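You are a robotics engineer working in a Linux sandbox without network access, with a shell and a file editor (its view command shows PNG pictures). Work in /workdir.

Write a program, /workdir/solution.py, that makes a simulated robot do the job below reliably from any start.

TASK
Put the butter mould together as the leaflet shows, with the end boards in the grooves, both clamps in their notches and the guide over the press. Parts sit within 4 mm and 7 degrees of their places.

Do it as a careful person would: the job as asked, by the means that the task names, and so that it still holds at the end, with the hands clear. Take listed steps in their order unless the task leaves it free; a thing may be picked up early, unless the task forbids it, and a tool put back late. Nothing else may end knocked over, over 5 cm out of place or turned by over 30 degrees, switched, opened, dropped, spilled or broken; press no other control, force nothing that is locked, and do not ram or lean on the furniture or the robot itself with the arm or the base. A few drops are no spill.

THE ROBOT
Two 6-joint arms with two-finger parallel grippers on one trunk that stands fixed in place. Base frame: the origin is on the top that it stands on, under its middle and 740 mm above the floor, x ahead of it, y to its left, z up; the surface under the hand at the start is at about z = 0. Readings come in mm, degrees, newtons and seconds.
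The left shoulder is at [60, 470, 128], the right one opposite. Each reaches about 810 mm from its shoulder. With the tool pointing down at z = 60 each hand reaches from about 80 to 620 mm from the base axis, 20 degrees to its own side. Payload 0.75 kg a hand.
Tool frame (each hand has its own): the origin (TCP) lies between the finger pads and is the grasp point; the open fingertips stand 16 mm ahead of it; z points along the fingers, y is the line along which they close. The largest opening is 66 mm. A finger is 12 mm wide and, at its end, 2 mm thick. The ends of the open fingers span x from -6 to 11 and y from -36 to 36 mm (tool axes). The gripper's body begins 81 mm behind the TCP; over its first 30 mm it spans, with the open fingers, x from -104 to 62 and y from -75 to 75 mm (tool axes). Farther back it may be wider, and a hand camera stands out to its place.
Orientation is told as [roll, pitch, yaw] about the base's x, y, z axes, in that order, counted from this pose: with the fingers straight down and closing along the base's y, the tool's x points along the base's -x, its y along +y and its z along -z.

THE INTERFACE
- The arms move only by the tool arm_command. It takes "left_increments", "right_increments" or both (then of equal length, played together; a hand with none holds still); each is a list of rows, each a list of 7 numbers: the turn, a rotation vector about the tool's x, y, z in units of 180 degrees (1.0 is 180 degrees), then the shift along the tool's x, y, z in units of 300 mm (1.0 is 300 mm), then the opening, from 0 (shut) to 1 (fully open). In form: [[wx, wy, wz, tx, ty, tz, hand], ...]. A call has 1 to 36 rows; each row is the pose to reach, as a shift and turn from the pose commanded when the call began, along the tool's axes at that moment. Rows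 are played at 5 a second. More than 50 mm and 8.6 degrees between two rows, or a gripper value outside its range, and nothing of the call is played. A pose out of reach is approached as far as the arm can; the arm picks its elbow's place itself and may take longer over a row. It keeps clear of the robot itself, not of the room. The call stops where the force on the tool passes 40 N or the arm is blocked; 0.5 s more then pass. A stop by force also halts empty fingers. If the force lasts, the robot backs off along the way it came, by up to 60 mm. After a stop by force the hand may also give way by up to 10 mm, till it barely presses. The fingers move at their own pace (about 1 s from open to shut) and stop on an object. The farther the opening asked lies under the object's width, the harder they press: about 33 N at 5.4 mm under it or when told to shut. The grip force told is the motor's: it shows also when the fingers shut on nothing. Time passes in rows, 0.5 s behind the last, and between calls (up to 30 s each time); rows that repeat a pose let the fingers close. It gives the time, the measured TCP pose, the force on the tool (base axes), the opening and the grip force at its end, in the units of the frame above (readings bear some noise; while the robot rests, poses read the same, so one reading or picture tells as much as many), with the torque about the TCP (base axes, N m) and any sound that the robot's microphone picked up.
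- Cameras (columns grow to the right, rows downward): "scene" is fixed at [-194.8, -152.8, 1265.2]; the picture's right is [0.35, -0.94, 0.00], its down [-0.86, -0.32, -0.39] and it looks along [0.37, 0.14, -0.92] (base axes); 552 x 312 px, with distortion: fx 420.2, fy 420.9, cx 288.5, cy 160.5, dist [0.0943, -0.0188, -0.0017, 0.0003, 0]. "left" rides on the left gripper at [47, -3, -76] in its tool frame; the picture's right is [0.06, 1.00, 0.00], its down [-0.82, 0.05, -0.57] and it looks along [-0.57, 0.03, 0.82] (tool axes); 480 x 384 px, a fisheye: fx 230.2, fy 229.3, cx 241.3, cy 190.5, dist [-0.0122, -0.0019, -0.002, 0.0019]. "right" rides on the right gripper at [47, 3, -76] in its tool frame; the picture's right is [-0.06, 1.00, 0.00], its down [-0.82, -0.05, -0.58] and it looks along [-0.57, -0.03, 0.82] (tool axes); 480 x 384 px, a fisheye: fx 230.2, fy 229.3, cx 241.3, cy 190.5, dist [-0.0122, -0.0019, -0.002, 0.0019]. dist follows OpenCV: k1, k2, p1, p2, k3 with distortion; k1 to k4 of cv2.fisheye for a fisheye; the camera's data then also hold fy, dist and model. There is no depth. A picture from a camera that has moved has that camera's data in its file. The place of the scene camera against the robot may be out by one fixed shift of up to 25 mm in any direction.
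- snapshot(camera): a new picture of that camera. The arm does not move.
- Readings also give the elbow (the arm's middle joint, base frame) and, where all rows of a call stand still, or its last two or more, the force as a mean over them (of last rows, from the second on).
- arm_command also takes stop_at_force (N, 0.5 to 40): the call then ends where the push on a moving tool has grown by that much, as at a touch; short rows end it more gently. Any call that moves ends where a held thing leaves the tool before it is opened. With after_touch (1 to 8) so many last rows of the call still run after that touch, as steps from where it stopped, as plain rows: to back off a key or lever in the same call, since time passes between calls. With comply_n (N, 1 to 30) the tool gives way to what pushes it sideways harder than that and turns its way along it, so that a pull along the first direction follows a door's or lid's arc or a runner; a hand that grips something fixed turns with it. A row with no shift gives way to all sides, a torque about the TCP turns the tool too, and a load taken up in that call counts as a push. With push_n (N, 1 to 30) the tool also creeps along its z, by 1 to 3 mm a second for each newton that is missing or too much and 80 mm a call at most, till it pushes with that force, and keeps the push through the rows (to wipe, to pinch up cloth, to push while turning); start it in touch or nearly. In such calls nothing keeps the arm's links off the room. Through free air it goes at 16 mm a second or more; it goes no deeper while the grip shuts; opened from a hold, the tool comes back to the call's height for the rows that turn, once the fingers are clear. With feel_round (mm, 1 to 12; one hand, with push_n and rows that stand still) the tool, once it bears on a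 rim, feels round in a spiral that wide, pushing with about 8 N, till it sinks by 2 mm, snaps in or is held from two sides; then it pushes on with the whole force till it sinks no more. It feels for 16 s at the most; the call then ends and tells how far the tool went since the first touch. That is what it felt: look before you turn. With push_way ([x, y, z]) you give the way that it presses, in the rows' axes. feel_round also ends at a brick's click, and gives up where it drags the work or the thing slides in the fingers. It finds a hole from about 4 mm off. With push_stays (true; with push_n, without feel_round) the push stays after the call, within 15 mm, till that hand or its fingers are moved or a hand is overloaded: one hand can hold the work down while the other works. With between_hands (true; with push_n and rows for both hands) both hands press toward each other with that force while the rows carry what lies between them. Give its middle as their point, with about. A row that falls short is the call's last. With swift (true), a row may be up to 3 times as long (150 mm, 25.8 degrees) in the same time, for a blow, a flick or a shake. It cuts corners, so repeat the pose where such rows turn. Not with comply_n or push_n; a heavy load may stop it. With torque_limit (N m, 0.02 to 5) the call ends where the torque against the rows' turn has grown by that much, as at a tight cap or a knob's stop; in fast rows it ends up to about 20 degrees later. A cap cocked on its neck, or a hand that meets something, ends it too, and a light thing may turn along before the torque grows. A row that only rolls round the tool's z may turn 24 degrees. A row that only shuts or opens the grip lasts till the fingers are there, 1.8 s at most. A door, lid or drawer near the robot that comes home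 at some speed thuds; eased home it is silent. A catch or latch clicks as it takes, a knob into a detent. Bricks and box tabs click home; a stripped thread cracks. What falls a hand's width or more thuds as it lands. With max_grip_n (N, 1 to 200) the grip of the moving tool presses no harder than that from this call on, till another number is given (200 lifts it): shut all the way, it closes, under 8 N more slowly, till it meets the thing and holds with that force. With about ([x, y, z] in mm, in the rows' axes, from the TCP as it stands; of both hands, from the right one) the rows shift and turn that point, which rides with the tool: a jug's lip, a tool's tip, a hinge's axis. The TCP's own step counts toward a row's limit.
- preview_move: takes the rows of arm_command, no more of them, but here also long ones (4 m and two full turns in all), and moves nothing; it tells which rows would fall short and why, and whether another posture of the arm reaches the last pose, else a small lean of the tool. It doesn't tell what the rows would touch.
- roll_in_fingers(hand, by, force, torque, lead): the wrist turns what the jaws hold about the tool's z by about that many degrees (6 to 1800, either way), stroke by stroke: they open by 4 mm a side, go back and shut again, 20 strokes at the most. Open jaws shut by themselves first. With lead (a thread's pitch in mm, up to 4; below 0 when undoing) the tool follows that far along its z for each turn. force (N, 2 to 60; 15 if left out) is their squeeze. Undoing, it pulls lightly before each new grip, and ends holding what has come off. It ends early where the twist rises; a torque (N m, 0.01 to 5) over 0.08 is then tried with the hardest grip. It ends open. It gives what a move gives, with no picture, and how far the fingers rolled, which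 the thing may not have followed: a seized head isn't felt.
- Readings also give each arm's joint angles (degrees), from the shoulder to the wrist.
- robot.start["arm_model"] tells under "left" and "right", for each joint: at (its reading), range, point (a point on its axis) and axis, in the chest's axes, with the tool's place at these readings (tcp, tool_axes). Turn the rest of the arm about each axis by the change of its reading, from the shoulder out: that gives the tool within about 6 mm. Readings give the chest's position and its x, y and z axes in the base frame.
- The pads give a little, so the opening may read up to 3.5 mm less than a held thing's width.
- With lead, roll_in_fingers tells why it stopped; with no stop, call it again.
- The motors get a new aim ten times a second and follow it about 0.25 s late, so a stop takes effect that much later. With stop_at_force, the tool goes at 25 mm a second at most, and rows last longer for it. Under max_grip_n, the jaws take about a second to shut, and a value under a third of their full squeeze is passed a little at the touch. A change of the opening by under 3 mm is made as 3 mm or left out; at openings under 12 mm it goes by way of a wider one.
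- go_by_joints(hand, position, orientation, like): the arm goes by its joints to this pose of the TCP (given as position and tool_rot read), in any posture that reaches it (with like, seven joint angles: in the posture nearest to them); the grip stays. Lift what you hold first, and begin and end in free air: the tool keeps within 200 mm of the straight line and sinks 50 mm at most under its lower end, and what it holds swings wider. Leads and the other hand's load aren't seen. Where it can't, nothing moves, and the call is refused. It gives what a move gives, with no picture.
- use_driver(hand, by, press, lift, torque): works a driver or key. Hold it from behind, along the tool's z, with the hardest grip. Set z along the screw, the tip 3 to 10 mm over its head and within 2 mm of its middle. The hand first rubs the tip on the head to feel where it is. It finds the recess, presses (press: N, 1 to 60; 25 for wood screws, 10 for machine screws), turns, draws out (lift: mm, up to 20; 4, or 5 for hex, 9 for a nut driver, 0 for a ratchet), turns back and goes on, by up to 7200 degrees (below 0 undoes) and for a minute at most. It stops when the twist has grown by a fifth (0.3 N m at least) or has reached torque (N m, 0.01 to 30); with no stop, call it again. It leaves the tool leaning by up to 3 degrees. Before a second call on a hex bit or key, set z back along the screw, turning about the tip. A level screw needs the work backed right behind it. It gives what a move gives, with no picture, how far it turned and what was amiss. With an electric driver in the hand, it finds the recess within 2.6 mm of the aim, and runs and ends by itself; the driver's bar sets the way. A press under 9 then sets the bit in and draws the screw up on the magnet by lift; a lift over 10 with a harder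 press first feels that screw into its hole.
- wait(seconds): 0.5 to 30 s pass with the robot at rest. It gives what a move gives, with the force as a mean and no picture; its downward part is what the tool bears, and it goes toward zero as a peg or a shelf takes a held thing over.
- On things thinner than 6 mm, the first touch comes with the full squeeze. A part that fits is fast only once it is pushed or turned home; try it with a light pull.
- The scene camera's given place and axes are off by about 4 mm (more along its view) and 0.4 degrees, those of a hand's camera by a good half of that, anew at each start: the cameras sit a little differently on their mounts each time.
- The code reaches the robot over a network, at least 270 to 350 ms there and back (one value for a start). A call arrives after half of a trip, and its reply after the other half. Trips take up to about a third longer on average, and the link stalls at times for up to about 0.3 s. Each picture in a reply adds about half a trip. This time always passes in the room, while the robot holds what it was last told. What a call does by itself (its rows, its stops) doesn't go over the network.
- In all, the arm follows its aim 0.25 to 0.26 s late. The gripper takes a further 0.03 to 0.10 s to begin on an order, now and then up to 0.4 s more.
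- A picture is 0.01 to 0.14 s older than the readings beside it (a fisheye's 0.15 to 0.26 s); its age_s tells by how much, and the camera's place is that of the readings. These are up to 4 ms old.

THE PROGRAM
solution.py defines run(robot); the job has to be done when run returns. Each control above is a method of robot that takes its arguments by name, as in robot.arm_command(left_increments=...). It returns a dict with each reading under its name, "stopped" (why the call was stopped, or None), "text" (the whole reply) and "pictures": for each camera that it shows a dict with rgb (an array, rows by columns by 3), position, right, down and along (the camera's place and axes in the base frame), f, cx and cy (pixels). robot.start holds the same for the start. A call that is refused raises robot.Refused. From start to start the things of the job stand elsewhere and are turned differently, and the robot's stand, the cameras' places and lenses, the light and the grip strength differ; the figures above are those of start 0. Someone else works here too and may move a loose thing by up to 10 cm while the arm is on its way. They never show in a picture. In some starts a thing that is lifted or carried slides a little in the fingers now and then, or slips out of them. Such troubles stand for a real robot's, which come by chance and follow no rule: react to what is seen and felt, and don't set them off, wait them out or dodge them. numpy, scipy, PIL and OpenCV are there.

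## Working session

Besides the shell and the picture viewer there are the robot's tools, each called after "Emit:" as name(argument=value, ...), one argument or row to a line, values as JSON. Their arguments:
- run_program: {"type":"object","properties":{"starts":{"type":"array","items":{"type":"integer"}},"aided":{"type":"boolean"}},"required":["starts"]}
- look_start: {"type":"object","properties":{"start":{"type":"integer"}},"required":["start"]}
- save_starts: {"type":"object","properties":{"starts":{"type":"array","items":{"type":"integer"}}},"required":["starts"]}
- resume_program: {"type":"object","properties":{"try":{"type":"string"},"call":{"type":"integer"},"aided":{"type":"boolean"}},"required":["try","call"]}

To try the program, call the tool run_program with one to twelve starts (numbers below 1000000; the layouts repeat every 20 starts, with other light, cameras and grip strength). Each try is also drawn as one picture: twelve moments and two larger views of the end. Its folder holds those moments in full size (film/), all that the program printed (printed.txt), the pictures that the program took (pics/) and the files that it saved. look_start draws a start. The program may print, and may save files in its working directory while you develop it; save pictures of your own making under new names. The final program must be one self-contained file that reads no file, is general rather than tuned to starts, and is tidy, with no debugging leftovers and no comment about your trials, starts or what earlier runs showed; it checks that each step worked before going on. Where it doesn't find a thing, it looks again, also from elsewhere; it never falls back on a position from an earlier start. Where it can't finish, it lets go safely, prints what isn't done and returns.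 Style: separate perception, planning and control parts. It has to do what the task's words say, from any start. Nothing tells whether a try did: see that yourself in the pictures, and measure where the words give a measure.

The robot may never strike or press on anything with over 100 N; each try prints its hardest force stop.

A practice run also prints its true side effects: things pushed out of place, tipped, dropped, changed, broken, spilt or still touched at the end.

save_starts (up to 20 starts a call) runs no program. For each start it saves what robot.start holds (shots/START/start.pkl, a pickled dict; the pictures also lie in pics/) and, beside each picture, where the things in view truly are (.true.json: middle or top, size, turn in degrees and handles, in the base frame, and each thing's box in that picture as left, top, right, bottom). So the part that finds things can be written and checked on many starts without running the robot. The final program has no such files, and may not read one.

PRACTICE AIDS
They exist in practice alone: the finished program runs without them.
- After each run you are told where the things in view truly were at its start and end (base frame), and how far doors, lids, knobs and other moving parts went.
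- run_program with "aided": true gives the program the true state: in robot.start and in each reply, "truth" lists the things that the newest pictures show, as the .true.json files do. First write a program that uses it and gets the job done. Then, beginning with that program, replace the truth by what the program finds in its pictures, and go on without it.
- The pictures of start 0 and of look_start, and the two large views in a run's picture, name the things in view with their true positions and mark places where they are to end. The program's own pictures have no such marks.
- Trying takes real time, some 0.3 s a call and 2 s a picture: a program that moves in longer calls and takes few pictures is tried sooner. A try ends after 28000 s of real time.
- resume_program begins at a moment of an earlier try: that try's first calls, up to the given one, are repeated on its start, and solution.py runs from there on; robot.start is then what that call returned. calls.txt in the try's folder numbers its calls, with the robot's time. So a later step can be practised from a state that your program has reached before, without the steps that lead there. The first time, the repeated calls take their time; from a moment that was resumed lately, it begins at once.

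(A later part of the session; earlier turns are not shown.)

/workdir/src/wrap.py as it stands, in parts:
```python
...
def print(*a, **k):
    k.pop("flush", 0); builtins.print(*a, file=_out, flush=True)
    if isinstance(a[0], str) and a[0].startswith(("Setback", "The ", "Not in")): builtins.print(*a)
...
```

View /workdir/runs/019_start109/film.png

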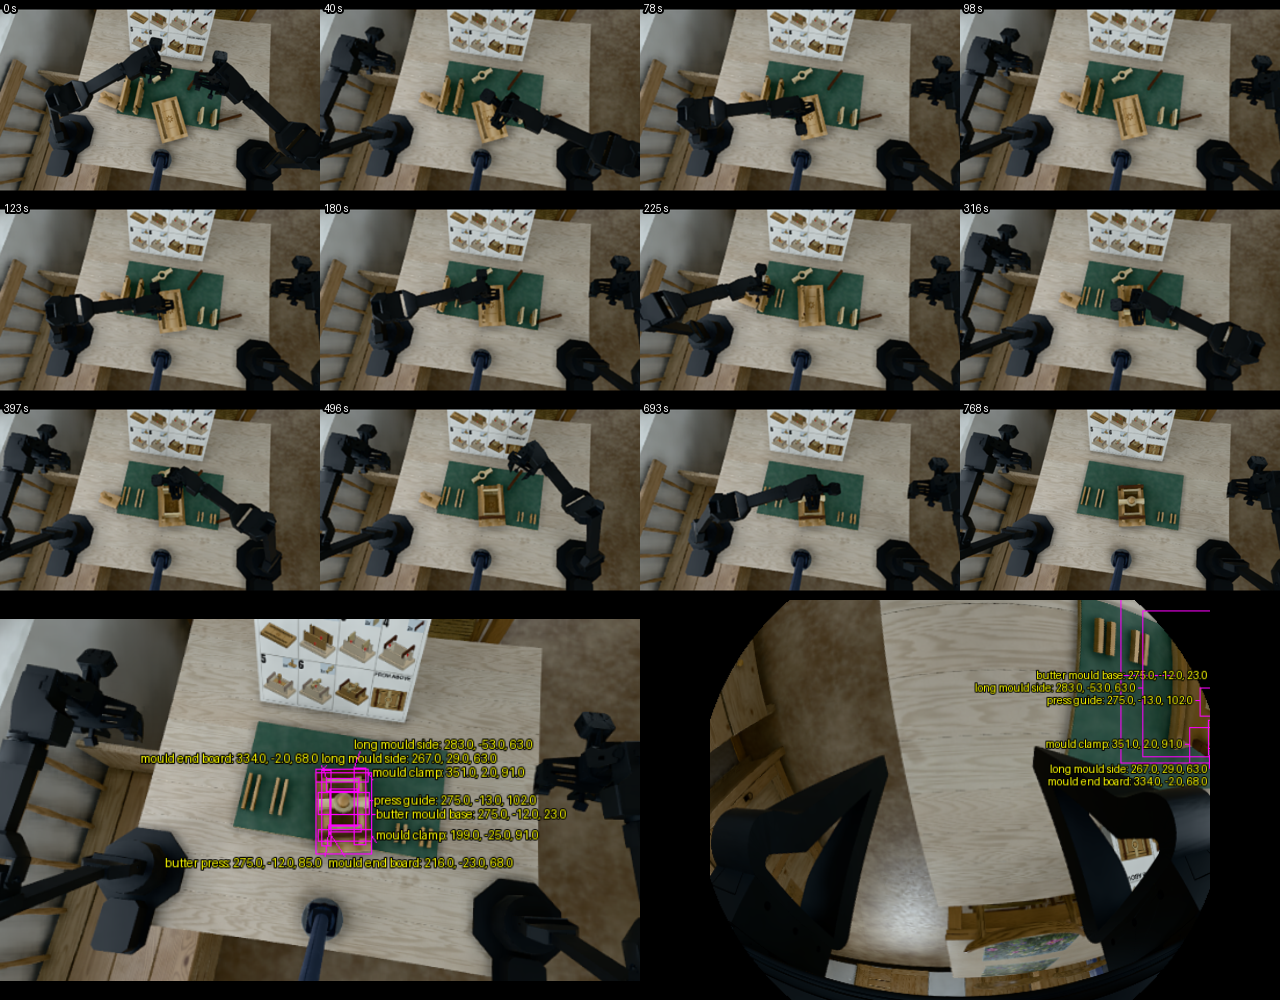

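```bash
cd /workdir && cat > src/check.py <<'EOF'
"""Lines: start, then x y z yaw for base side end clamp side end clamp press guide (the order of the reply)."""
import sys, numpy as np
K = "base side end clamp side end clamp press guide".split()
G = dict(side=[(0, 42, 40), (0, -42, 40)], end=[(60, 0, 45), (-60, 0, 45)], clamp=[(77, 0, 68), (-77, 0, 68)], press=[(0, 0, 62)], guide=[(0, 0, 79)])
for line in sys.stdin:
    v = line.split()
    if not v: continue
    a = np.array(v[1:], float).reshape(9, 4); b = a[0]; c, s = np.cos(np.radians(b[3])), np.sin(np.radians(b[3]))
    worst, turn, used = (0, ""), 0, set()
    for k, p in zip(K[1:], a[1:]):
        d = p[:3] - b[:3]; d = np.array([c * d[0] + s * d[1], -s * d[0] + c * d[1], d[2]])
        e = [np.linalg.norm(d - g) for g in G[k]]; used.add((k, int(np.argmin(e))))
        worst = max(worst, (min(e), k)); turn = max(turn, abs((p[3] - b[3] + 90) % 180 - 90))
    print(v[0], f"worst {worst[0]:.1f} mm ({worst[1]}), turn {turn:.0f} deg,", "OK" if worst[0] < 4 and turn < 7 and len(used) == 8 else "FAILED")
EOF
python3 src/check.py <<'EOF'
100 243 -3 22 -1 243 40 62 179 181 -3 66 -1 319 -4 91 179 241 -45 62 -1 302 -5 67 179 165 -2 89 -1 241 -3 84 -1 242 -3 101 179
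101 242 -1 23 -73 282 11 63 108 259 -59 68 -73 265 -75 91 -73 201 -13 63 -73 223 57 68 107 219 72 91 107 242 -1 85 -73 242 -1 102 -73
102 243 -11 23 35 218 23 63 -145 193 -45 68 35 305 33 91 35 267 -46 63 35 292 24 68 -145 180 -56 91 35 242 -10 85 35 244 -10 102 -145
103 252 -13 23 100 293 -7 63 101 263 -74 68 -80 266 -90 91 100 211 -22 63 -80 241 45 68 100 238 61 91 -80 252 -13 85 100 252 -12 102 100
104 271 41 23 172 277 83 63 172 211 49 68 -8 195 52 91 171 264 -1 63 -8 330 31 68 -9 347 30 91 172 271 41 85 -9 270 41 102 172
105 259 -49 23 154 277 -11 63 154 312 -75 68 -26 328 -82 91 154 240 -87 63 -26 204 -23 68 154 190 -16 91 154 257 -50 85 -26 258 -49 102 154
106 266 -28 23 105 307 -18 63 105 281 -87 68 -75 286 -104 91 106 226 -40 63 -75 250 29 68 -75 246 46 91 105 266 -29 85 -75 266 -28 102 105
107 246 -25 23 -92 204 -24 63 -92 244 -86 68 -92 243 -102 91 -92 288 -26 63 88 247 35 68 88 247 52 91 88 247 -26 85 -92 246 -25 102 89
108 264 23 22 -1 264 65 62 179 203 24 66 -1 340 22 91 -1 263 -19 62 -1 323 22 67 -1 186 24 89 -1 263 23 84 179 264 22 101 179
109 275 -12 23 -169 267 29 63 -170 216 -23 68 11 351 2 91 11 283 -53 63 10 334 -2 68 -169 199 -25 91 11 275 -12 85 11 275 -13 102 -170
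110 270 -5 23 22 255 34 63 -159 214 -27 68 22 199 -34 91 21 286 -45 63 22 326 17 68 -158 342 22 91 -159 270 -6 85 -158 270 -5 102 22
111 279 -56 23 -21 293 -16 63 159 222 -35 68 -21 206 -29 91 -21 264 -95 63 -20 335 -77 68 -20 350 -83 91 159 279 -54 85 -21 278 -55 102 -20
EOF
```

```text
100 worst 2.5 mm (end), turn 0 deg, OK
101 worst 1.6 mm (end), turn 1 deg, OK
102 worst 1.4 mm (press), turn 0 deg, OK
103 worst 2.0 mm (end), turn 1 deg, OK
104 worst 1.7 mm (end), turn 1 deg, OK
105 worst 2.2 mm (press), turn 0 deg, OK
106 worst 1.6 mm (clamp), turn 1 deg, OK
107 worst 1.7 mm (clamp), turn 1 deg, OK
108 worst 1.5 mm (clamp), turn 0 deg, OK
109 worst 1.7 mm (clamp), turn 1 deg, OK
110 worst 1.9 mm (clamp), turn 1 deg, OK
111 worst 2.0 mm (press), turn 1 deg, OK
```

```bash
cd /workdir && cp -r src src_v019 && cat src/p0_head.py src/p1_geom.py src/p2_parts.py
```

```text
"""Assemble the butter mould: sides, end boards, clamps, press and guide, in the leaflet's order.

The program has four parts: geometry (frames, the arms, the shapes of the things), perception
(fitting those shapes to pictures), control (moving the soft arms exactly) and planning (the job).
Lengths are in mm, angles in degrees unless a name says otherwise, poses are 4 x 4 matrices.
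"""
import itertools
import math
from dataclasses import dataclass

import cv2
import numpy as np
from scipy.linalg import block_diag
from scipy.optimize import linprog
from scipy.spatial import ConvexHull
from scipy.spatial.transform import Rotation


# ======================================================================================
# Geometry: frames
# ======================================================================================

def turn(axis, degrees):
    """Pose that turns about 'x', 'y' or 'z'."""
    first, second = {"x": (1, 2), "y": (2, 0), "z": (0, 1)}[axis]
    result = np.eye(4)
    result[first, first] = result[second, second] = math.cos(math.radians(degrees))
    result[second, first] = math.sin(math.radians(degrees))
    result[first, second] = -result[second, first]
    return result


def shift(x=0.0, y=0.0, z=0.0):
    return pose((x, y, z))


def pose(position=(0.0, 0.0, 0.0), rotation=None):
    result = np.eye(4)
    result[:3, 3] = position
    if rotation is not None:
        result[:3, :3] = rotation
    return result


def inverse(frame):
    return pose(-frame[:3, :3].T @ frame[:3, 3], frame[:3, :3].T)


def apply(frame, points):
    return np.asarray(points, float) @ frame[:3, :3].T + frame[:3, 3]


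def unit(vectors):
    return vectors / (np.linalg.norm(vectors, axis=-1, keepdims=True) + 1e-12)


def wrap(degrees, period=360.0):
    return (degrees + period / 2) % period - period / 2


def heading(frame):
    """Direction of the frame's x axis seen from above."""
    return float(np.degrees(np.arctan2(frame[1, 0], frame[0, 0])))


def lean(frame):
    """Angle between the frame's z axis and the vertical."""
    return float(np.degrees(np.arccos(np.clip(frame[2, 2], -1.0, 1.0))))


def motion(twist):
    """Pose that shifts by twist[:3] and turns by the rotation vector twist[3:] (radians)."""
    return pose(twist[:3], cv2.Rodrigues(np.array(twist[3:], float))[0])


def nudged(frame, twist, pivot=None):
    """The frame shifted by twist[:3] and turned by twist[3:] (radians) about a pivot."""
    pivot = frame[:3, 3] if pivot is None else pivot
    rotation = motion(twist)[:3, :3]
    return pose(pivot + twist[:3] + rotation @ (frame[:3, 3] - pivot), rotation @ frame[:3, :3])


def twist_between(start, end):
    """The twist that nudges start into end."""
    rotation = Rotation.from_matrix(end[:3, :3] @ start[:3, :3].T).as_rotvec()
    return np.concatenate([end[:3, 3] - start[:3, 3], rotation])


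def between(start, end, count):
    """Evenly spaced poses after start, up to end."""
    twist = twist_between(start, end)
    return [nudged(start, twist * k / count) for k in range(1, count + 1)]


def distance(start, end):
    """(mm, degrees) between two poses."""
    twist = twist_between(start, end)
    return float(np.linalg.norm(twist[:3])), float(np.degrees(np.linalg.norm(twist[3:])))


def spread(mm, degrees, frame=np.eye(4)):
    """Covariance of a twist from its standard deviations (one value, or three along a frame's axes)."""
    root = np.kron(np.eye(2), frame[:3, :3]) * np.concatenate([np.broadcast_to(mm, 3), np.radians(np.broadcast_to(degrees, 3))])
    return root @ root.T


def lever(arm):
    """Turns a twist about a point into the same twist about a point that far from it."""
    link = np.eye(6)
    link[:3, 3:] = np.cross(np.eye(3), arm).T
    return link


# ======================================================================================
# Geometry: shapes made of convex pieces
# ======================================================================================

COLOURS = {"wood": (225, 180, 122), "pale": (225, 208, 160), "dark": (80, 45, 20),
           "groove": (95, 45, 16), "slot": (125, 88, 45), "print": (160, 104, 42),
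           "rack": (170, 125, 70), "felt": (52, 84, 66), "table": (196, 182, 168),
           "finger": (25, 25, 30), "unknown": (196, 182, 168)}
MATERIALS = list(COLOURS)


def box(x, y, z, material):
    return np.array([(a, b, c) for a in x for b in y for c in z], float), material


def prism(outline, axis, span, material):
    """A convex outline drawn out along an axis (0, 1 or 2)."""
    return np.array([np.insert(np.array(p, float), axis, s) for p in outline for s in span]), material


def round_piece(rings, material, facets=20):
    """A convex turned piece from (radius, height) pairs."""
    angles = np.arange(facets) * 2 * np.pi / facets
    return np.array([(r * np.cos(a), r * np.sin(a), z) for r, z in rings for a in angles]), material


def mirrored(pieces, axis):
    flip = np.where(np.arange(3) == axis, -1.0, 1.0)
    return pieces + [(corners * flip, material) for corners, material in pieces]


def placed(pieces, frame):
    return [(apply(frame, corners), material) for corners, material in pieces]


class Shape:
    """A union of convex pieces, with points along every edge that may show in a picture."""

    def __init__(self, pieces, spacing=2.0):
        planes, edges = [], []
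        for corners, _ in pieces:
            hull = ConvexHull(corners)
            planes.append(hull.equations[np.unique(hull.equations.round(4) + 0.0, axis=0, return_index=True)[1]])
            edges += self._edges(hull)
        counts = [len(p) for p in planes]
        self.planes = np.vstack(planes)
        self.first_plane = np.concatenate([[0], np.cumsum(counts)[:-1]])
        self.piece_of_plane = np.repeat(np.arange(len(pieces)), counts)
        self.material = np.array([MATERIALS.index(m) for _, m in pieces])
        self.corners = np.vstack([c for c, _ in pieces])
        self.low, self.high = self.corners.min(0), self.corners.max(0)
        self.middle = (self.low + self.high) / 2
        self._sample(edges, spacing)
        self.skin = self._skin(pieces)

    @staticmethod
    def _skin(pieces, spacing=8.0):
        """Points all over the pieces' faces, about one in each cube of that size, and their corners."""
        points = []
        for corners, _ in pieces:
            for triangle in corners[ConvexHull(corners).simplices]:
                count = int(np.ptp(triangle, axis=0).max() / spacing * 1.5) + 1
                shares = [(i, j, count - i - j) for i in range(count + 1) for j in range(count + 1 - i)]
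                points.append(np.array(shares) / count @ triangle)
        points = np.vstack(points)
        corners = np.vstack([c for c, _ in pieces])
        return np.vstack([points[np.unique(np.round(points / spacing), axis=0, return_index=True)[1]],
                          corners[ConvexHull(corners).vertices]])

    @staticmethod
    def _edges(hull):
        found = []
        for facet, neighbours in enumerate(hull.neighbors):
            for k, other in enumerate(neighbours):
                normals = hull.equations[[facet, other], :3]
                if other > facet and normals[0] @ normals[1] < 0.9999:
                    found.append((hull.points[np.delete(hull.simplices[facet], k)], normals))
        return found

    def _sample(self, edges, spacing):
        points, tangents, normals, numbers = [], [], [], []
        for number, ((start, end), pair) in enumerate(edges):
            count = int(round(np.linalg.norm(end - start) / spacing))
            for fraction in (np.arange(count) + 0.5) / max(count, 1):
                points.append(start + fraction * (end - start))
                tangents.append(unit(end - start))
                normals.append(pair)
                numbers.append(number)
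        points, tangents, normals = np.array(points), np.array(tangents), np.array(normals)
        across = np.cross(tangents, normals[:, 0])
        angles = (np.arange(12) + 0.5) * np.pi / 6
        ring = np.array([self._material_at(points + 0.4 * (np.cos(a) * normals[:, 0] + np.sin(a) * across))
                         for a in angles]).T
        solid = (ring >= 0).sum(1)
        mixed = ring.max(1) != np.where(ring >= 0, ring, 99).min(1)
        curved = np.einsum("ij,ij->i", normals[:, 0], normals[:, 1]) > 0.85
        keep = np.flatnonzero((solid < 12) & ((solid != 6) | mixed | curved))
        keep = keep[np.random.default_rng(0).permutation(len(keep))]
        self.points, self.tangents, self.normals = points[keep], tangents[keep], normals[keep]
        self.curved, self.edge, self.spacing = curved[keep], np.array(numbers)[keep], spacing

    def _material_at(self, points):
        inside = np.maximum.reduceat(points @ self.planes[:, :3].T + self.planes[:, 3], self.first_plane, axis=1) < 0
        last = inside.shape[1] - 1 - inside[:, ::-1].argmax(1)
        return np.where(inside.any(1), self.material[last], -1)

    def gap(self, points, enough=30.0):
        """The least distance of the points (own frame) from the shape, below zero inside it."""
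        points = points[((points > self.low - enough) & (points < self.high + enough)).all(1)]
        if not len(points):
            return enough
        outside = self.planes[:, :3] @ points.T + self.planes[:, 3:]
        return min(float(np.maximum.reduceat(outside, self.first_plane).min()), enough)

    def cast(self, origin, rays):
        """For rays from a point (own frame): distance to the first hit, its normal and material."""
        depth = np.full(len(rays), np.inf)
        normal, material = np.zeros((len(rays), 3)), np.zeros(len(rays), int)
        bounds = (np.array([self.low, self.high])[:, None] - origin) / np.where(rays == 0, 1e-12, rays)
        near = np.flatnonzero(np.maximum(bounds.min(0).max(1), 0) <= bounds.max(0).min(1))
        if len(near):
            slope = (self.planes[:, :3] @ rays[near].T).astype(np.float32)
            slope[slope == 0] = 1e-12
            reach = -(self.planes[:, :3] @ origin + self.planes[:, 3]).astype(np.float32)[:, None] / slope
            entries = np.where(slope < 0, reach, -np.inf)
            enter = np.maximum.reduceat(entries, self.first_plane)
            leave = np.minimum.reduceat(np.where(slope > 0, reach, np.inf), self.first_plane)
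            enter[(enter > leave) | (enter < 0)] = np.inf
            piece = enter.argmin(0)
            plane = np.where(self.piece_of_plane[:, None] == piece, entries, -np.inf).argmax(0)
            depth[near], normal[near], material[near] = enter.min(0), self.planes[plane, :3], self.material[piece]
        return depth, normal, material

# ======================================================================================
# Geometry: the mould's parts (origin under the middle, x along the length) and the mat
# ======================================================================================

MAT_HALF, MAT_TOP = np.array([155.0, 270.0]), 11.0
LEAFLET_X = 215.0                                  # the leaflet stands beyond this, in the mat's frame
BASE_TOP, SLOT_FLOOR, SLOT_Y = 24.0, 15.0, 42.0
SIDE_TOP, NOTCH_FLOOR, GROOVE_X, NOTCH_X = 74.0, 66.0, 60.0, 77.0
CLAMP_LEG, GUIDE_LEG = 20.0, 12.0
FOOT = 1.5                                         # bevelled lower edges show this much higher

SIDE_RACKS = [shift(-55, 165, MAT_TOP) @ turn("z", 180), shift(-55, 240, MAT_TOP)]
END_RACKS = [shift(-100, -170, MAT_TOP), shift(-100, -235, MAT_TOP)]

# The parts' places in the base's frame, in the leaflet's order.
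SEATS = {"side -y": shift(0, -SLOT_Y, SLOT_FLOOR), "side +y": shift(0, SLOT_Y, SLOT_FLOOR) @ turn("z", 180),
         "end -x": shift(-GROOVE_X, 0, BASE_TOP) @ turn("z", 90), "end +x": shift(GROOVE_X, 0, BASE_TOP) @ turn("z", 90),
         "clamp -x": shift(-NOTCH_X, 0, SLOT_FLOOR + NOTCH_FLOOR - CLAMP_LEG) @ turn("z", 90),
         "clamp +x": shift(NOTCH_X, 0, SLOT_FLOOR + NOTCH_FLOOR - CLAMP_LEG) @ turn("z", 90),
         "press": shift(0, 0, BASE_TOP), "guide": shift(0, 0, SLOT_FLOOR + SIDE_TOP - GUIDE_LEG) @ turn("z", 90)}


def mat_pieces():
    x, y = MAT_HALF
    pieces = [box((-x, x), (-y, y), (0, MAT_TOP - 1), "rack"),
              box((0.5 - x, x - 0.5), (0.5 - y, y - 0.5), (MAT_TOP - 1, MAT_TOP), "felt")]
    for rack in SIDE_RACKS:
        pieces += placed(mirrored([box((-50, 50), (7.5, 15.5), (0, 12), "rack")], 1), rack)
    for rack in END_RACKS:
        pieces += placed(mirrored([box((-25, 25), (5.5, 13.5), (0, 12), "rack")], 1), rack)
    return pieces


def base_pieces():
    end, inner, outer, lip = 90.6, SLOT_Y - 7.5, SLOT_Y + 7.5, BASE_TOP - 1.5
    length, deep, paint = (-end, end), (SLOT_FLOOR, lip), (BASE_TOP - 1, BASE_TOP + 0.02)
    pieces = [box((-108, 108), (-68, 68), (FOOT, SLOT_FLOOR), "wood"),
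              prism([(side * y, z) for side in (-1, 1) for y, z in ((inner, SLOT_FLOOR), (inner, lip), (inner - 1.5, BASE_TOP))], 0, length, "wood")]
    pieces += mirrored([box((end, 108), (-68, 68), (SLOT_FLOOR, BASE_TOP), "wood")], 0)
    rim = prism([(outer, SLOT_FLOOR), (outer, lip), (outer + 1.5, BASE_TOP), (68, BASE_TOP), (68, SLOT_FLOOR)], 0, length, "wood")
    shadow = [box(length, (inner, outer), (SLOT_FLOOR - 1, SLOT_FLOOR + 0.02), "slot"),
              box(length, (inner - 1, inner + 0.02), deep, "slot"), box(length, (outer - 0.02, outer + 1), deep, "slot")]
    shadow += mirrored([box((end - 0.02, end + 1), (inner, outer), (SLOT_FLOOR, BASE_TOP - 0.02), "slot")], 0)
    pieces += mirrored([rim, *shadow, box((-45, 45), (26, 27.3), paint, "print")], 1)
    pieces += mirrored([box((46, 47.3), (-25, 25), paint, "print")], 0)
    petal = [prism([(4, 0), (13, 3.4), (21.5, 0), (13, -3.4)], 2, paint, "print")]
    for angle in range(0, 360, 45):
        pieces += placed(petal, turn("z", angle))
    return pieces


def side_pieces():
    """The grooves are in the face toward +y."""
    thick, high = (-7, 7), (FOOT, SIDE_TOP)
    groove, notch = (GROOVE_X - 5.5, GROOVE_X + 5.5), (NOTCH_X - 7.5, NOTCH_X + 7.5)
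    half = [box(groove, (-7, 2.5), high, "wood"), box(groove, (2, 2.52), (FOOT + 0.02, SIDE_TOP - 0.02), "groove"),
            box((groove[1], notch[0]), thick, high, "wood"), box(notch, thick, (FOOT, NOTCH_FLOOR), "wood"),
            box((notch[1], 90), thick, high, "wood")]
    return [box((-groove[0], groove[0]), thick, high, "wood")] + mirrored(half, 0)


def end_pieces():
    return [box((-39, 39), (-5, 5), (FOOT, 65), "pale")]


def clamp_pieces():
    leg = prism([(49.5, CLAMP_LEG), (63, CLAMP_LEG), (63, 0), (52.5, 0), (49.5, 5)], 1, (-7, 7), "dark")
    return [box((-63, 63), (-7, 7), (CLAMP_LEG, 38), "dark")] + mirrored([leg], 0)


def press_pieces():
    return [box((-54, 54), (-34, 34), (FOOT, 12), "wood"), round_piece([(14, 12), (9.5, 22)], "wood"),
            round_piece([(9.5, 22), (9.5, 68)], "wood"),
            round_piece([(9.5, 66), (14, 72), (14, 94), (9, 99), (3, 100)], "wood")]


def guide_pieces():
    high, c, s = (GUIDE_LEG, 28), math.cos(math.radians(15)), math.sin(math.radians(15))
    sector = [prism([(15.5, 0), (24, 0), (24 * c, 24 * s), (15.5 * c, 15.5 * s)], 2, high, "pale")]
    ring = [piece for angle in range(0, 360, 15) for piece in placed(sector, turn("z", angle))]
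    leg = prism([(50, GUIDE_LEG), (62, GUIDE_LEG), (62, 0), (53, 0), (50, 4)], 1, (-11, 11), "pale")
    return ring + mirrored([box((20, 62), (-11, 11), high, "pale"), leg], 0)


SHAPES = {"mat": Shape(mat_pieces(), 4.0), "base": Shape(base_pieces()), "side": Shape(side_pieces()),
          "end": Shape(end_pieces()), "clamp": Shape(clamp_pieces()), "press": Shape(press_pieces()),
          "guide": Shape(guide_pieces())}
RACKS = Shape(mat_pieces()[2:], 50.0)
NAMES = ["mat", "base", "side 1", "side 2", "end 1", "end 2", "clamp 1", "clamp 2", "press", "guide"]


def kind_of(name):
    return name.split()[0]


def half_turns(kind):
    """The turns that leave a part looking the same."""
    return [np.eye(4)] if kind == "side" else [np.eye(4), turn("z", 180)]


def resting_poses(kind):
    """The ways a thing may stand or lie on z = 0, with its middle over the origin; the upright one first."""
    shape, poses = SHAPES[kind], [np.eye(4)]
    tipped = {"side": (("x", 90), ("x", -90)), "end": (("x", 90), ("y", 90)), "clamp": (("x", 90), ("x", 180)),
              "press": (("x", 104), ("y", 116)), "guide": (("x", 43), ("x", 90), ("x", 180))}
    for rotation in (turn(*way) for way in tipped.get(kind, ())):
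        poses.append(shift(*-apply(rotation, shape.middle)[:2], -apply(rotation, shape.corners)[:, 2].min()) @ rotation)
    return poses


# ======================================================================================
# Geometry: the arms (six joints, from the shoulder to the wrist) and their grippers
# ======================================================================================

SIDES = {"left": -1.0, "right": 1.0}
DOWN = turn("y", 180)                              # the tool's pose at zero roll, pitch and yaw
ELBOW_OFFSET, UPPER_ARM, FOREARM, HAND = 59.5, 300.0, 300.0, 199.8
FULL_OPENING, FINGERTIP = 66.0, 16.0
LENS = np.array([47.0, 0.0, -76.0])                # about where a hand's camera is in the tool's frame


def shoulder(side):
    return np.array([60.0, -470.0 * SIDES[side], 128.0])


def tool_pose(side, joints):
    sign, q = SIDES[side], joints
    return (pose(shoulder(side)) @ turn("z", sign * q[0]) @ turn("y", q[1]) @ shift(ELBOW_OFFSET, 0, UPPER_ARM)
            @ turn("y", q[2]) @ shift(z=FOREARM) @ turn("z", sign * q[3]) @ turn("y", q[4])
            @ turn("z", sign * q[5]) @ shift(z=HAND))


def joint_angles(side, tool):
    """The joints for a tool pose, elbow up; out of reach they give the stretched arm."""
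    sign, upper = SIDES[side], math.hypot(ELBOW_OFFSET, UPPER_ARM)
    wrist = tool[:3, 3] - HAND * tool[:3, 2] - shoulder(side)
    swing = math.degrees(math.atan2(wrist[1], wrist[0]))
    bend = math.acos(max(-1.0, min(1.0, (wrist @ wrist - upper ** 2 - FOREARM ** 2) / (2 * upper * FOREARM))))
    offset = math.atan2(ELBOW_OFFSET, UPPER_ARM)
    raised = (math.atan2(math.hypot(wrist[0], wrist[1]), wrist[2]) - offset
              - math.atan2(FOREARM * math.sin(bend), upper + FOREARM * math.cos(bend)))
    rest = (turn("z", swing) @ turn("y", math.degrees(raised + bend + offset)))[:3, :3].T @ tool[:3, :3]
    return np.degrees([sign * math.radians(swing), raised, bend + offset, sign * math.atan2(rest[1, 2], rest[0, 2]),
                       math.acos(max(-1.0, min(1.0, rest[2, 2]))), sign * math.atan2(rest[2, 1], -rest[2, 0])])


def arm_hulls(side, joints):
    """Sets of points whose convex hulls together cover an arm."""
    top, tool = shoulder(side), tool_pose(side, joints)
    elbow = apply(pose(top) @ turn("z", SIDES[side] * joints[0]) @ turn("y", joints[1]), (ELBOW_OFFSET, 0, UPPER_ARM))
    line = [top * (1, 1, 0), top, elbow, *apply(tool, [(0, 0, -HAND), (0, 0, -45)])]
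    ball = unit(np.array(list(itertools.product((-1.0, 0.0, 1.0), repeat=3))))
    return [centre + radius * ball for start, end, radius in zip(line, line[1:], (85, 52, 48, 68))
            for centre in np.linspace(start, end, 7)]


def slack(joints):
    """How far the joints are from the limits that the program keeps to; below zero beyond them."""
    low, high = np.array([-40, -80, 20, -130, 12, -170]), np.array([110, 68, 150, 130, 123, 170])
    return float(min((joints - low).min(), (high - joints).min()))


FINGER_PIECES = [(np.array([(x, y, FINGERTIP) for x in (-1, 8.5) for y in (-0.4, 1.6)]
                           + [(x, y, -46) for x in (-22.8, 22.5) for y in (5.5, 22.5)]), "finger"),
                 box((-27, 28), (5.5, 24), (-81, -46), "finger")]
SHAPES["fingers"] = Shape(mirrored(placed(FINGER_PIECES[:1], shift(y=FULL_OPENING / 2)), 1), 1.0)
FINGER = Shape(FINGER_PIECES, 20.0)
PALM = Shape([box((-64, 64), (-77, 77), (-150, -81), "dark"), box((-120, -64), (-30, 30), (-150, -81), "dark")], 50.0)


def finger_points(opening, points=FINGER.skin):
    """Points of both fingers in the tool's frame."""
    one = points + (0, opening / 2, 0)
    return one, one * (1, -1, 1)
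```

```bash
cd /workdir && cat src/p3_fit.py src/p4_belief.py
```

```text
# ======================================================================================
# Perception: cameras and the fit of shapes to the edges in a picture
# ======================================================================================

GAMMA = 2.2
WORK_AREA = np.array([(70.0, -470.0), (600.0, 470.0)])
MAT_AREA = np.array([(180.0, -160.0), (470.0, 160.0)])         # where the mat's middle is looked for
FELT, TABLE, UNKNOWN = map(MATERIALS.index, ("felt", "table", "unknown"))


def tones(rgb):
    """Log brightness and two log colour ratios: their steps don't depend on the light."""
    log = np.log(np.maximum(np.asarray(rgb, np.float32), 0) + 8.0)
    return np.stack([log @ np.float32([0.35, 0.5, 0.15]), log[..., 0] - log[..., 1], log[..., 1] - log[..., 2]], -1)


PALETTE = tones(list(COLOURS.values()))


class Camera:
    """A picture with its lens and the pose that it is believed to have been taken from."""

    def __init__(self, name, picture):
        self.name = name
        self.light = cv2.GaussianBlur((np.asarray(picture["rgb"], np.float32) / 255) ** GAMMA, (0, 0), 0.6)
        self.rgb = 255 * self.light ** (1 / GAMMA)
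        self.focal = np.array([picture["f"], picture.get("fy", picture["f"])], float)
        self.centre = np.array([picture["cx"], picture["cy"]], float)
        self.lens = np.array(picture.get("dist", np.zeros(5)), float)
        self.fisheye = picture.get("model") == "fisheye"
        axes = np.array([picture["right"], picture["down"], picture["along"]], float).T
        self.told = pose(picture["position"], Rotation.from_matrix(axes).as_matrix())
        self.frame = self.told.copy()
        self.field = np.zeros(self.rgb.shape[:2], np.uint8)
        self.field[2:-2, 2:-2] = 1
        if self.fisheye:
            rows, columns = np.indices(self.field.shape)
            self.field[(np.hypot(columns - self.centre[0], rows - self.centre[1]) > 1.05 * self.focal[0])
                       | (rows > self.centre[1] + 0.6 * self.focal[1])] = 0
        self.usable = self.field.copy()            # the part of the field that no finger covers
        self.jaws = (np.eye(4), 0.0)               # the camera's pose in the tool's frame, and the opening

    def hide(self, points, margin):
        """Leave out what a convex thing covers, and some pixels round it."""
        hull = cv2.convexHull(np.rint(self.project(points)).astype(np.int32))
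        cv2.fillConvexPoly(self.usable, hull, 0)
        cv2.polylines(self.usable, [hull], True, 0, 2 * margin)

    def between_fingers(self, points):
        """Which of the points lie between the fingers' faces, where the camera always sees them."""
        lens, opening = self.jaws
        return np.abs(apply(lens @ inverse(self.frame), points)[:, 1]) < opening / 2 + 1.6

    def rays(self, pixels):
        """Directions in the room that pixels look along."""
        angles = np.linspace(0.0, 1.45 if self.fisheye else 0.9, 60)
        fan = apply(self.frame, 100 * np.stack([np.sin(angles), 0 * angles, np.cos(angles)], 1))
        offsets = (pixels - self.centre) / self.focal
        angle = np.interp(np.linalg.norm(offsets, axis=1), (self.project(fan)[:, 0] - self.centre[0]) / self.focal[0], angles)
        return np.hstack([unit(offsets) * np.sin(angle)[:, None], np.cos(angle)[:, None]]) @ self.frame[:3, :3].T

    def project(self, points):
        local = apply(inverse(self.frame), points)
        k = self.lens
        if self.fisheye:
            radius = np.hypot(local[..., 0], local[..., 1]) + 1e-9
            angle = np.minimum(np.arctan2(radius, local[..., 2]), 1.6)
            bent = angle * np.polyval([k[3], k[2], k[1], k[0], 1.0], angle ** 2)
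            return self.centre + self.focal * local[..., :2] * (bent / radius)[..., None]
        x, y = np.moveaxis(np.clip(local[..., :2] / np.maximum(local[..., 2:], 1.0), -1.5, 1.5), -1, 0)
        square = x * x + y * y
        gain = np.polyval([k[4], k[1], k[0], 1.0], square)
        return self.centre + self.focal * np.stack([x * gain + 2 * k[2] * x * y + k[3] * (square + 2 * x * x),
                                                    y * gain + k[2] * (square + 2 * y * y) + 2 * k[3] * x * y], -1)

    def sample(self, pixels, image=None):
        """The amount of light (or an image's values) at pixels (rows by columns by 2)."""
        return cv2.remap(self.light if image is None else image, pixels.astype(np.float32), None,
                         cv2.INTER_LINEAR if image is None else cv2.INTER_NEAREST)


class Body:
    """One of the things, somewhere in the room."""

    def __init__(self, name, frame):
        self.name, self.kind, self.frame = name, kind_of(name), frame
        self.shape = SHAPES[self.kind]

    @property
    def middle(self):
        return apply(self.frame, self.shape.middle)


def cast(bodies, origin, rays):
    """Distance, normal and material of what each ray meets first; the table lies behind it all."""
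    depth = np.where(rays[:, 2] < -1e-6, -(origin[2] + 1.0) / np.minimum(rays[:, 2], -1e-6), 1e5)
    spots = (origin + depth[:, None] * rays)[:, :2]
    known = ((spots > WORK_AREA[0]) & (spots < WORK_AREA[1])).all(1)
    normals, material = np.tile((0.0, 0.0, 1.0), (len(rays), 1)), np.where(known, TABLE, UNKNOWN)
    for body in bodies:
        rotation = body.frame[:3, :3]
        hit, normal, stuff = body.shape.cast(apply(inverse(body.frame), origin), rays @ rotation)
        nearer = hit < depth
        depth[nearer], normals[nearer], material[nearer] = hit[nearer], normal[nearer] @ rotation.T, stuff[nearer]
    return depth, normals, material


def heights_under(bodies, points):
    """The height of whatever shows at these points from straight above."""
    eye = np.array([*WORK_AREA.mean(0), 2e4])
    rays = unit(points.reshape(-1, 3) * (1, 1, 0) - eye)
    return np.maximum(eye[2] + cast(bodies, eye, rays)[0] * rays[:, 2], 0.0).reshape(points.shape[:-1])


class Outline:
    """The edge points of one body that should show in a picture, and the edges found beside them."""

    STEP = 0.5                                     # pixels between the samples across an edge
    READING = 25.0                                 # pixels of an edge that are worth one reading
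    LEAST_WORTH = 1 / 12                           # neighbouring edge points share their errors
    ANY_EDGE = 0.2                                 # what a strong edge of an unexpected kind still counts
    CLUTTER = 0.25                                 # how well a point matches by chance
    CHANCE = np.array([0.30, 0.09, 0.13])          # how far a tone step may differ from the model's
    SHADOW = np.array([1.0, -0.15, -0.3])          # wood gets richer in colour as it gets darker

    def __init__(self, camera, body, scene, limit=420, held=False):
        self.body, self.field = body, camera.field if held else camera.usable
        index = self._visible(camera, scene, limit, held)
        self._expect(camera, scene, index)
        self.count = len(self.points)

    def _visible(self, camera, scene, limit, held):
        """The numbers of the shape's edge points that the camera sees."""
        shape, frame, eye = self.body.shape, self.body.frame, camera.frame[:3, 3]
        facing = np.einsum("ijk,ik->ij", shape.normals, apply(inverse(frame), eye) - shape.points) > 0
        index = np.flatnonzero(facing.any(1) & ~(shape.curved & facing.all(1)))
        points = apply(frame, shape.points[index])
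        pixels = camera.project(points)[None]
        keep = camera.sample(pixels, camera.usable)[0] > 0
        if held:
            keep |= camera.between_fingers(points) & (camera.sample(pixels, camera.field)[0] > 0)
        index, points = index[keep][:3 * limit], points[keep][:3 * limit]
        return index[cast(scene, eye, unit(points - eye))[0] > np.linalg.norm(points - eye, axis=1) - 0.6][:limit]

    def _expect(self, camera, scene, index):
        """Keep the points at which the tone should change; note by how much, and how surely."""
        shape, frame, eye = self.body.shape, self.body.frame, camera.frame[:3, 3]
        points, tangents = apply(frame, shape.points[index]), shape.tangents[index] @ frame[:3, :3].T
        ranges = np.linalg.norm(points - eye, axis=1)
        sideways = np.cross(unit(points - eye), tangents)
        pixel = unit(sideways) * (ranges / camera.focal[0])[:, None]
        rays = unit(points + np.array([-1.8, -0.1, 0.1, 1.8])[:, None, None] * pixel - eye)
        depth, normals, material = (each.reshape(4, len(points), *each.shape[1:]) for each in cast(scene, eye, rays.reshape(-1, 3)))
        spots = depth[..., None] * rays
        own, whole = (self._step(spots[pair], normals[pair], material[pair]) for pair in ([1, 2], [0, 3]))
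        size, pixels = np.linalg.norm(whole / self.CHANCE, axis=1), camera.project(points)
        beside_finger = camera.sample(pixels[None], camera.usable)[0] == 0 if len(points) else np.zeros(0, bool)
        vague = (material[1:3] == UNKNOWN).any(0) | (beside_finger & (np.abs(depth[1] - depth[2]) > 5))
        keep = vague | ((size > 0.5) & (np.einsum("ij,ij->i", own, whole / self.CHANCE ** 2) > 0.5 * size ** 2))
        keep &= np.linalg.norm(sideways, axis=1) > 0.25
        span = spots[3] - spots[0]
        hollow = (np.einsum("ij,ij->i", span, normals[0]) > 0.05) & (np.einsum("ij,ij->i", span, normals[3]) < -0.05)
        hollow &= np.linalg.norm(span, axis=1) < 12 * np.linalg.norm(pixel, axis=1) + 2
        self.points, self.pixels, self.step, self.vague = points[keep], pixels[keep], whole[keep], vague[keep]
        self.stray = np.where(vague, 0.2, np.where(hollow, 0.5, np.clip(0.3 / np.maximum(size, 0.1), 0.04, 0.5)))[keep]
        along = (camera.project(self.points + 0.1 * tangents[keep]) - self.pixels) / 0.1
        edge, pitch = shape.edge[index[keep]], np.linalg.norm(along, axis=1) * shape.spacing / self.READING
        self.worth = np.maximum(np.minimum(pitch, np.sqrt(pitch / np.bincount(edge)[edge])), self.LEAST_WORTH)
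        self.along = unit(along)
        self.across = self.along[:, ::-1] * [1.0, -1.0]
        side = camera.project(self.points + pixel[keep]) - self.pixels
        self.across *= np.sign(np.einsum("ij,ij->i", self.across, side))[:, None]
        moved = camera.project(self.points + 0.1 * np.eye(3)[:, None]) - self.pixels
        self.gain = np.einsum("kij,ij->ik", moved, self.across) / 0.1

    def _step(self, spots, normals, material):
        """The step in tone between two surfaces: steep ones and those that lie deeper are darker."""
        light = np.log(0.74 + 0.26 * normals[..., 2]) - 0.22 * np.minimum((spots[..., 2].max(0) - spots[..., 2]) / 15, 1.0)
        tone = PALETTE[material] + light[..., None] * self.SHADOW
        return tone[1] - tone[0]

    def search(self, camera, reach):
        """Offsets and weights of the best edges across each point."""
        pad = 4
        half = int(reach / self.STEP) + pad
        offsets = np.arange(-half, half + 1) * self.STEP
        line = self.pixels[:, None] + offsets[None, :, None] * self.across[:, None]
        profile = np.mean([camera.sample(line + k * self.along[:, None]) for k in (-1.2, 0.0, 1.2)], axis=0)
        slope = np.linalg.norm(profile[:, 2:] - profile[:, :-2], axis=2)
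        before, here, after = slope[:, pad - 2:-pad], slope[:, pad - 1:-pad + 1], slope[:, pad:-pad + 2]
        tone = tones(255 * profile ** (1 / GAMMA))
        seen = tone[:, 2 * pad:] - tone[:, :-2 * pad]
        size = ((seen / self.CHANCE) ** 2).sum(2)
        misfit = self._misfit(seen, self.step[:, None])
        alike = np.exp(-0.5 * misfit / (1.0 + 0.08 * size)) * size / (size + 0.35)
        weight = np.where(self.vague[:, None], 0.6 * size / (size + 1.0), np.maximum(alike, self.ANY_EDGE * size / (size + 4.0)))
        weight *= here / (here + 0.03 * profile[:, pad:-pad].mean(2) + 0.002)
        weight *= (here >= before) & (here > after) & (camera.sample(line[:, pad:-pad], self.field) > 0)
        exact = offsets[pad:-pad] + self.STEP * 0.5 * (after - before) / np.maximum(2 * here - before - after, 1e-6)
        best = np.argsort(-weight, axis=1)[:, :max(3, int(reach / 3))]
        self.weights = np.take_along_axis(weight, best, 1)
        self.offsets = np.where(self.weights > 0, np.take_along_axis(exact, best, 1), 0.0)

    def _misfit(self, seen, model):
        """How unlike the model's step a seen one is; it may be weaker or stronger."""
        scale = np.clip((seen * model / self.CHANCE ** 2).sum(2) / (((model / self.CHANCE) ** 2).sum(2) + 1e-9), 0.45, 3.0)
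        return (((seen - scale[..., None] * model) / self.CHANCE) ** 2).sum(2)

    def jacobian(self, pivot):
        """Pixels across each edge for a twist of the body about a pivot."""
        return np.hstack([self.gain, np.cross(self.points - pivot, self.gain)])

    def match(self, width=1.0):
        """How well each point lies on an edge of the right kind, from 0 to 1."""
        near = self.weights * np.exp(-0.5 * (self.offsets / width) ** 2)
        return np.minimum(near.max(1) / 0.3, 1.0)


class Fit:
    """Moves a camera and some bodies, within their joint covariance, till their edges fit the picture.

    The state is the camera's twist about a pivot, then each body's twist about its middle. Held bodies
    ride with the camera. Afterwards quality tells for each body what share of its edge points was
    found, and shown how many of them there are.
    """

    def __init__(self, camera, pivot, bodies, prior, scene, held=()):
        self.camera, self.pivot, self.bodies, self.scene, self.held = camera, pivot, bodies, scene, held
        self.information, self.covariance, self.state = np.linalg.inv(prior), prior, np.zeros(len(prior))
        self.starts = [camera.frame] + [body.frame for body in bodies]
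        self.grips = [inverse(camera.frame) @ body.frame for body in held]
        self.random = np.random.default_rng(1)
        if self._linearise():
            swing = np.sqrt(np.einsum("ij,jk,ik->i", self.jacobian, prior, self.jacobian))
            self._run(float(np.clip(3.0 * np.percentile(swing, 85), 3.0, 60.0)))
        else:
            self._seek(3.0)
        self.shown = {o.body.name: o.count for o in self.outlines}
        self.trust = {o.body.name: -np.log(o.stray) @ o.worth for o in self.outlines}
        self.found = {o.body.name: -np.log(o.stray) @ (o.worth * o.match()) if o.count else 0.0 for o in self.outlines}
        self.merit = self._score(np.zeros(len(prior)), 0.8) if len(self.jacobian) else 0.0

    def quality(self, *names):
        """The share of these bodies' edge points that were found, the plain ones counting more."""
        return sum(self.found[name] for name in names) / (sum(self.trust[name] for name in names) + 1e-6)

    def _run(self, reach):
        reaches = [reach / 2.3 ** k for k in range(4) if reach / 2.3 ** k > 4.0] + [3.0, 3.0]
        for reach in reaches:
            self._seek(reach)
            step = self._search(reach) if reach > 4 else np.zeros(len(self.state))
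            self._set(self.state + self._refine(step, (1.5, 1.0, 0.7) if reach > 4 else (1.0, 0.7, 0.5, 0.5)))
            if not self._linearise():
                break
        self._seek(3.0)

    def _set(self, state):
        self.state = state
        self.camera.frame = nudged(self.starts[0], state[:6], self.pivot)
        carried = self.camera.frame @ inverse(self.starts[0])
        for body, grip in zip(self.held, self.grips):
            body.frame = self.camera.frame @ grip
        for k, body in enumerate(self.bodies, 1):
            body.frame = nudged(self.starts[k], state[6 * k:6 * k + 6], apply(self.starts[k], body.shape.middle))
            if body in self.held:
                body.frame = carried @ body.frame

    def _linearise(self):
        self.outlines = [Outline(self.camera, body, self.scene, held=body in self.held) for body in self.bodies]
        blocks = []
        for k, outline in enumerate(self.outlines, 1):
            block = np.zeros((outline.count, len(self.state)))
            if outline.count:
                block[:, 6 * k:6 * k + 6] = outline.jacobian(outline.body.middle)
                if outline.body not in self.held:
                    block[:, :6] = -outline.jacobian(self.pivot + self.state[:3])
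            blocks.append(block)
        self.jacobian = np.vstack(blocks)
        return len(self.jacobian) >= 12

    def _seek(self, reach):
        seen = [outline for outline in self.outlines if outline.count]
        for outline in seen:
            outline.search(self.camera, reach)
        if seen:
            self.offsets, self.stray = np.vstack([o.offsets for o in seen]), np.concatenate([o.stray for o in seen])
            self.worth = np.concatenate([o.worth for o in seen])
            self.weights = np.vstack([o.weights for o in seen]) * (1 - self.stray[:, None]) / Outline.CLUTTER

    def _near(self, step, width):
        misses = self.offsets - (self.jacobian @ step)[:, None]
        return misses, self.weights * np.exp(-0.5 * (misses / width) ** 2)

    def _score(self, step, width):
        state = self.state + step
        return self.worth @ np.log(self._near(step, width)[1].max(1) + self.stray) - 0.5 * state @ self.information @ state

    def _refine(self, step, widths):
        for width in widths:
            misses, near = self._near(step, width)
            share = near * (self.worth / (near.sum(1) + self.stray) / (0.45 * width) ** 2)[:, None]
            normal = (self.jacobian.T * share.sum(1)) @ self.jacobian + self.information
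            pull = self.jacobian.T @ (share * misses).sum(1) - self.information @ (self.state + step)
            step = step + np.linalg.solve(normal, pull)
        self.covariance = np.linalg.inv(normal)
        return step

    def _search(self, reach, draws=500, tries=6):
        """The best of many random steps, each drawn onto the nearest edges."""
        rows = self.random.permutation(len(self.jacobian))[:400]
        width = max(1.5, reach / 8)
        grid = np.arange(-int(reach) - 3, int(reach) + 4)
        near = self.weights[rows, :, None] * np.exp(-0.5 * ((self.offsets[rows, :, None] - grid) / width) ** 2)
        table = np.log1p(near.max(1) / self.stray[rows, None]) * self.worth[rows, None]
        table[:, [0, -1]] = 0.0
        limited = np.linalg.inv(self.information + self.jacobian.T @ self.jacobian / len(self.jacobian) * 4 / reach ** 2)
        root = np.linalg.cholesky(limited)
        steps = np.zeros((1, len(self.state)))
        for size in (1.0, 0.5, 0.25):
            parents = steps[np.arange(draws) % len(steps)]
            steps = np.vstack([steps, parents + size * self.random.standard_normal(parents.shape) @ root.T])
            columns = np.clip(np.rint(steps @ self.jacobian[rows].T).astype(int) - grid[0], 0, len(grid) - 1)
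            steps = steps[np.argsort(-table[np.arange(len(rows)), columns].sum(1))[:25]]
        starts = [np.zeros(len(self.state))] + list(steps[::4][:tries])
        ends = [self._refine(step, (1.5 * width, width, width, 1.5, 1.0)) for step in starts]
        return max(ends, key=lambda step: self._score(step, 1.0))



# ======================================================================================
# Perception: what is believed about the things and about the errors of the arms and cameras
# ======================================================================================

class FixedMount:
    """The scene camera: its true pose is the told one, nudged by an unknown twist."""

    def __init__(self):
        self.doubt, self.errors = spread(11.0, 0.4), np.zeros(6)

    def camera(self, told, errors):
        return nudged(told, errors)

    def pivot(self, told):
        return told[:3, 3] + self.errors[:3]


class HandMount:
    """An arm with its camera: how their true poses follow from the joint readings.

    The errors are the joints' offsets and three twists: of the shoulder, of the hand on the wrist,
    and a small remainder at the tool, which holds only near the posture where it was seen.
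    """

    SHOULDER, WRIST, REMAINDER = slice(6, 12), slice(12, 18), slice(18, 24)
    REMAINDER_DOUBT = spread(0.6, 0.15)

    def __init__(self, side, lens):
        self.side, self.errors = side, np.zeros(24)
        self.lens = lens                           # the camera's pose in the tool's frame
        self.doubt = block_diag(np.diag(np.radians([1.3, 1.0, 1.0, 2.8, 2.2, 3.8]) ** 2),
                                spread(3.0, 0.35), spread(1.2, 0.25), self.REMAINDER_DOUBT)

    def _ends(self, errors):
        return (nudged(np.eye(4), errors[self.SHOULDER], shoulder(self.side)),
                motion(errors[self.WRIST] + errors[self.REMAINDER]))

    def tool(self, joints, errors=None):
        errors = self.errors if errors is None else errors
        first, last = self._ends(errors)
        return first @ tool_pose(self.side, joints + np.degrees(errors[:6])) @ last

    def joints(self, tool):
        """The readings at which the tool truly has this pose."""
        first, last = self._ends(self.errors)
        return joint_angles(self.side, inverse(first) @ tool @ inverse(last)) - np.degrees(self.errors[:6])

    def camera(self, told, errors):
        """The camera's true pose for a told pose of the tool."""
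        return self.tool(joint_angles(self.side, told), errors) @ self.lens

    def pivot(self, told):
        return self.tool(joint_angles(self.side, told))[:3, 3]


class Belief:
    """Places of the things and errors of the mounts, under one covariance (a Kalman filter)."""

    def __init__(self, mounts):
        self.mounts, self.bodies = mounts, {}
        self.held = {}                             # for a hand: (name, pose in its camera's frame)
        blocks = {**{name: mount.doubt for name, mount in mounts.items()}, **{name: np.eye(6) for name in NAMES}}
        self.doubt = block_diag(*blocks.values())
        ends = np.cumsum([len(block) for block in blocks.values()])
        self.rows = {name: np.arange(end - len(block), end) for (name, block), end in zip(blocks.items(), ends)}

    def __getitem__(self, name):
        return self.bodies[name]

    def others(self, *names):
        return [body for name, body in self.bodies.items() if name not in names]

    def save(self):
        return ({name: body.frame for name, body in self.bodies.items()},
                {name: mount.errors for name, mount in self.mounts.items()}, dict(self.held), self.doubt.copy())

    def restore(self, saved):
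        frames, errors, held, doubt = saved
        self.held = dict(held)
        self.bodies, self.doubt = {name: Body(name, frame) for name, frame in frames.items()}, doubt.copy()
        for name, mount in self.mounts.items():
            mount.errors = errors[name]

    def put(self, name, frame, doubt):
        """Begin anew with a thing's place."""
        rows = self.rows[name]
        self.bodies[name] = Body(name, frame)
        self.doubt[rows], self.doubt[:, rows] = 0.0, 0.0
        self.doubt[np.ix_(rows, rows)] = doubt

    def attach(self, name, frame, carrier, doubt, kept=0.0):
        """A thing sits in another one, within a doubt of this frame; keep only a share of what else is known of it."""
        rows, link = self.rows[name], np.eye(len(self.doubt))
        middle = pose(SHAPES[kind_of(name)].middle)
        twist = kept * twist_between(frame @ middle, self[name].frame @ middle) if kept else np.zeros(6)
        self.bodies[name] = Body(name, nudged(frame @ middle, twist) @ inverse(middle))
        link[rows] *= kept
        link[np.ix_(rows, self.rows[carrier])] = (1 - kept) * lever(self[name].middle - self[carrier].middle)
        self.doubt = link @ self.doubt @ link.T
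        self.loosen([name], (1 - kept ** 2) * doubt)

    def loosen(self, names, doubt):
        """Allow that these things have moved together, by a twist about the first one's middle."""
        link = np.zeros((len(self.doubt), 6))
        for name in names:
            link[self.rows[name]] = lever(self[name].middle - self[names[0]].middle)
        self.doubt += link @ doubt @ link.T

    def fade(self, side, kept):
        """Keep only a share of what is known about an arm's local remainder."""
        mount, scale = self.mounts[side], np.ones(len(self.doubt))
        rows = self.rows[side][mount.REMAINDER]
        scale[rows] = kept
        mount.errors = mount.errors * scale[self.rows[side]]
        self.doubt *= np.outer(scale, scale)
        self.doubt[np.ix_(rows, rows)] += (1 - kept ** 2) * mount.REMAINDER_DOUBT

    def unsettle(self, side, doubt):
        """Allow that an arm is farther from its believed pose than was thought."""
        rows = self.rows[side][self.mounts[side].REMAINDER]
        self.doubt[np.ix_(rows, rows)] += doubt

    def aim(self, camera):
        """Give the camera, and what its hand holds, the believed pose."""
        mount = self.mounts[camera.name]
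        camera.frame = mount.camera(camera.told, mount.errors)
        if camera.name in self.held:
            name, grip = self.held[camera.name]
            rows, axes = self.rows[name], np.kron(np.eye(2), (camera.frame @ grip @ inverse(self[name].frame))[:3, :3])
            self.doubt[rows] = axes @ self.doubt[rows]
            self.doubt[:, rows] = self.doubt[:, rows] @ axes.T
            self[name].frame = camera.frame @ grip

    def observe(self, camera, names):
        """Take in what a picture's edges tell about these things and the camera. Returns the fit."""
        mount, bodies = self.mounts[camera.name], [self[name] for name in names]
        self.aim(camera)
        start, pivot = camera.frame, mount.pivot(camera.told)
        link = np.zeros((6 + 6 * len(names), len(self.doubt)))
        for row, step in zip(self.rows[camera.name], 1e-4 * np.eye(len(mount.errors))):
            change = mount.camera(camera.told, mount.errors + step) @ inverse(start)
            link[:6, row] = 1e4 * np.concatenate([apply(change, pivot) - pivot, twist_between(np.eye(4), change)[3:]])
        for k, name in enumerate(names, 1):
            link[6 * k:6 * k + 6, self.rows[name]] = np.eye(6)
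        prior = link @ self.doubt @ link.T + block_diag(*[spread(0.02, 0.005)] * (1 + len(names)))
        held = [self[self.held[camera.name][0]]] if camera.name in self.held else []
        fit = Fit(camera, pivot, bodies, prior, self.others(), held)
        for body in held:
            self.held[camera.name] = (body.name, inverse(camera.frame) @ body.frame)
        gain = self.doubt @ link.T @ np.linalg.inv(prior)
        self.doubt -= gain @ (prior - fit.covariance) @ gain.T
        self.doubt = (self.doubt + self.doubt.T) / 2
        change = gain @ fit.state
        for body in self.others(*names):
            body.frame = nudged(body.frame, change[self.rows[body.name]], body.middle)
        for name, each in self.mounts.items():
            each.errors = each.errors + change[self.rows[name]]
        self._absorb(mount, camera, link[:6, self.rows[camera.name]], pivot)
        return fit

    @staticmethod
    def _absorb(mount, camera, link, pivot):
        """Large changes aren't quite linear: adjust the errors till they give the fitted camera pose."""
        for _ in range(2):
            rest = camera.frame @ inverse(mount.camera(camera.told, mount.errors))
            twist = np.concatenate([apply(rest, pivot) - pivot, twist_between(np.eye(4), rest)[3:]])
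            mount.errors = mount.errors + mount.doubt @ link.T @ np.linalg.solve(link @ mount.doubt @ link.T, twist)
```

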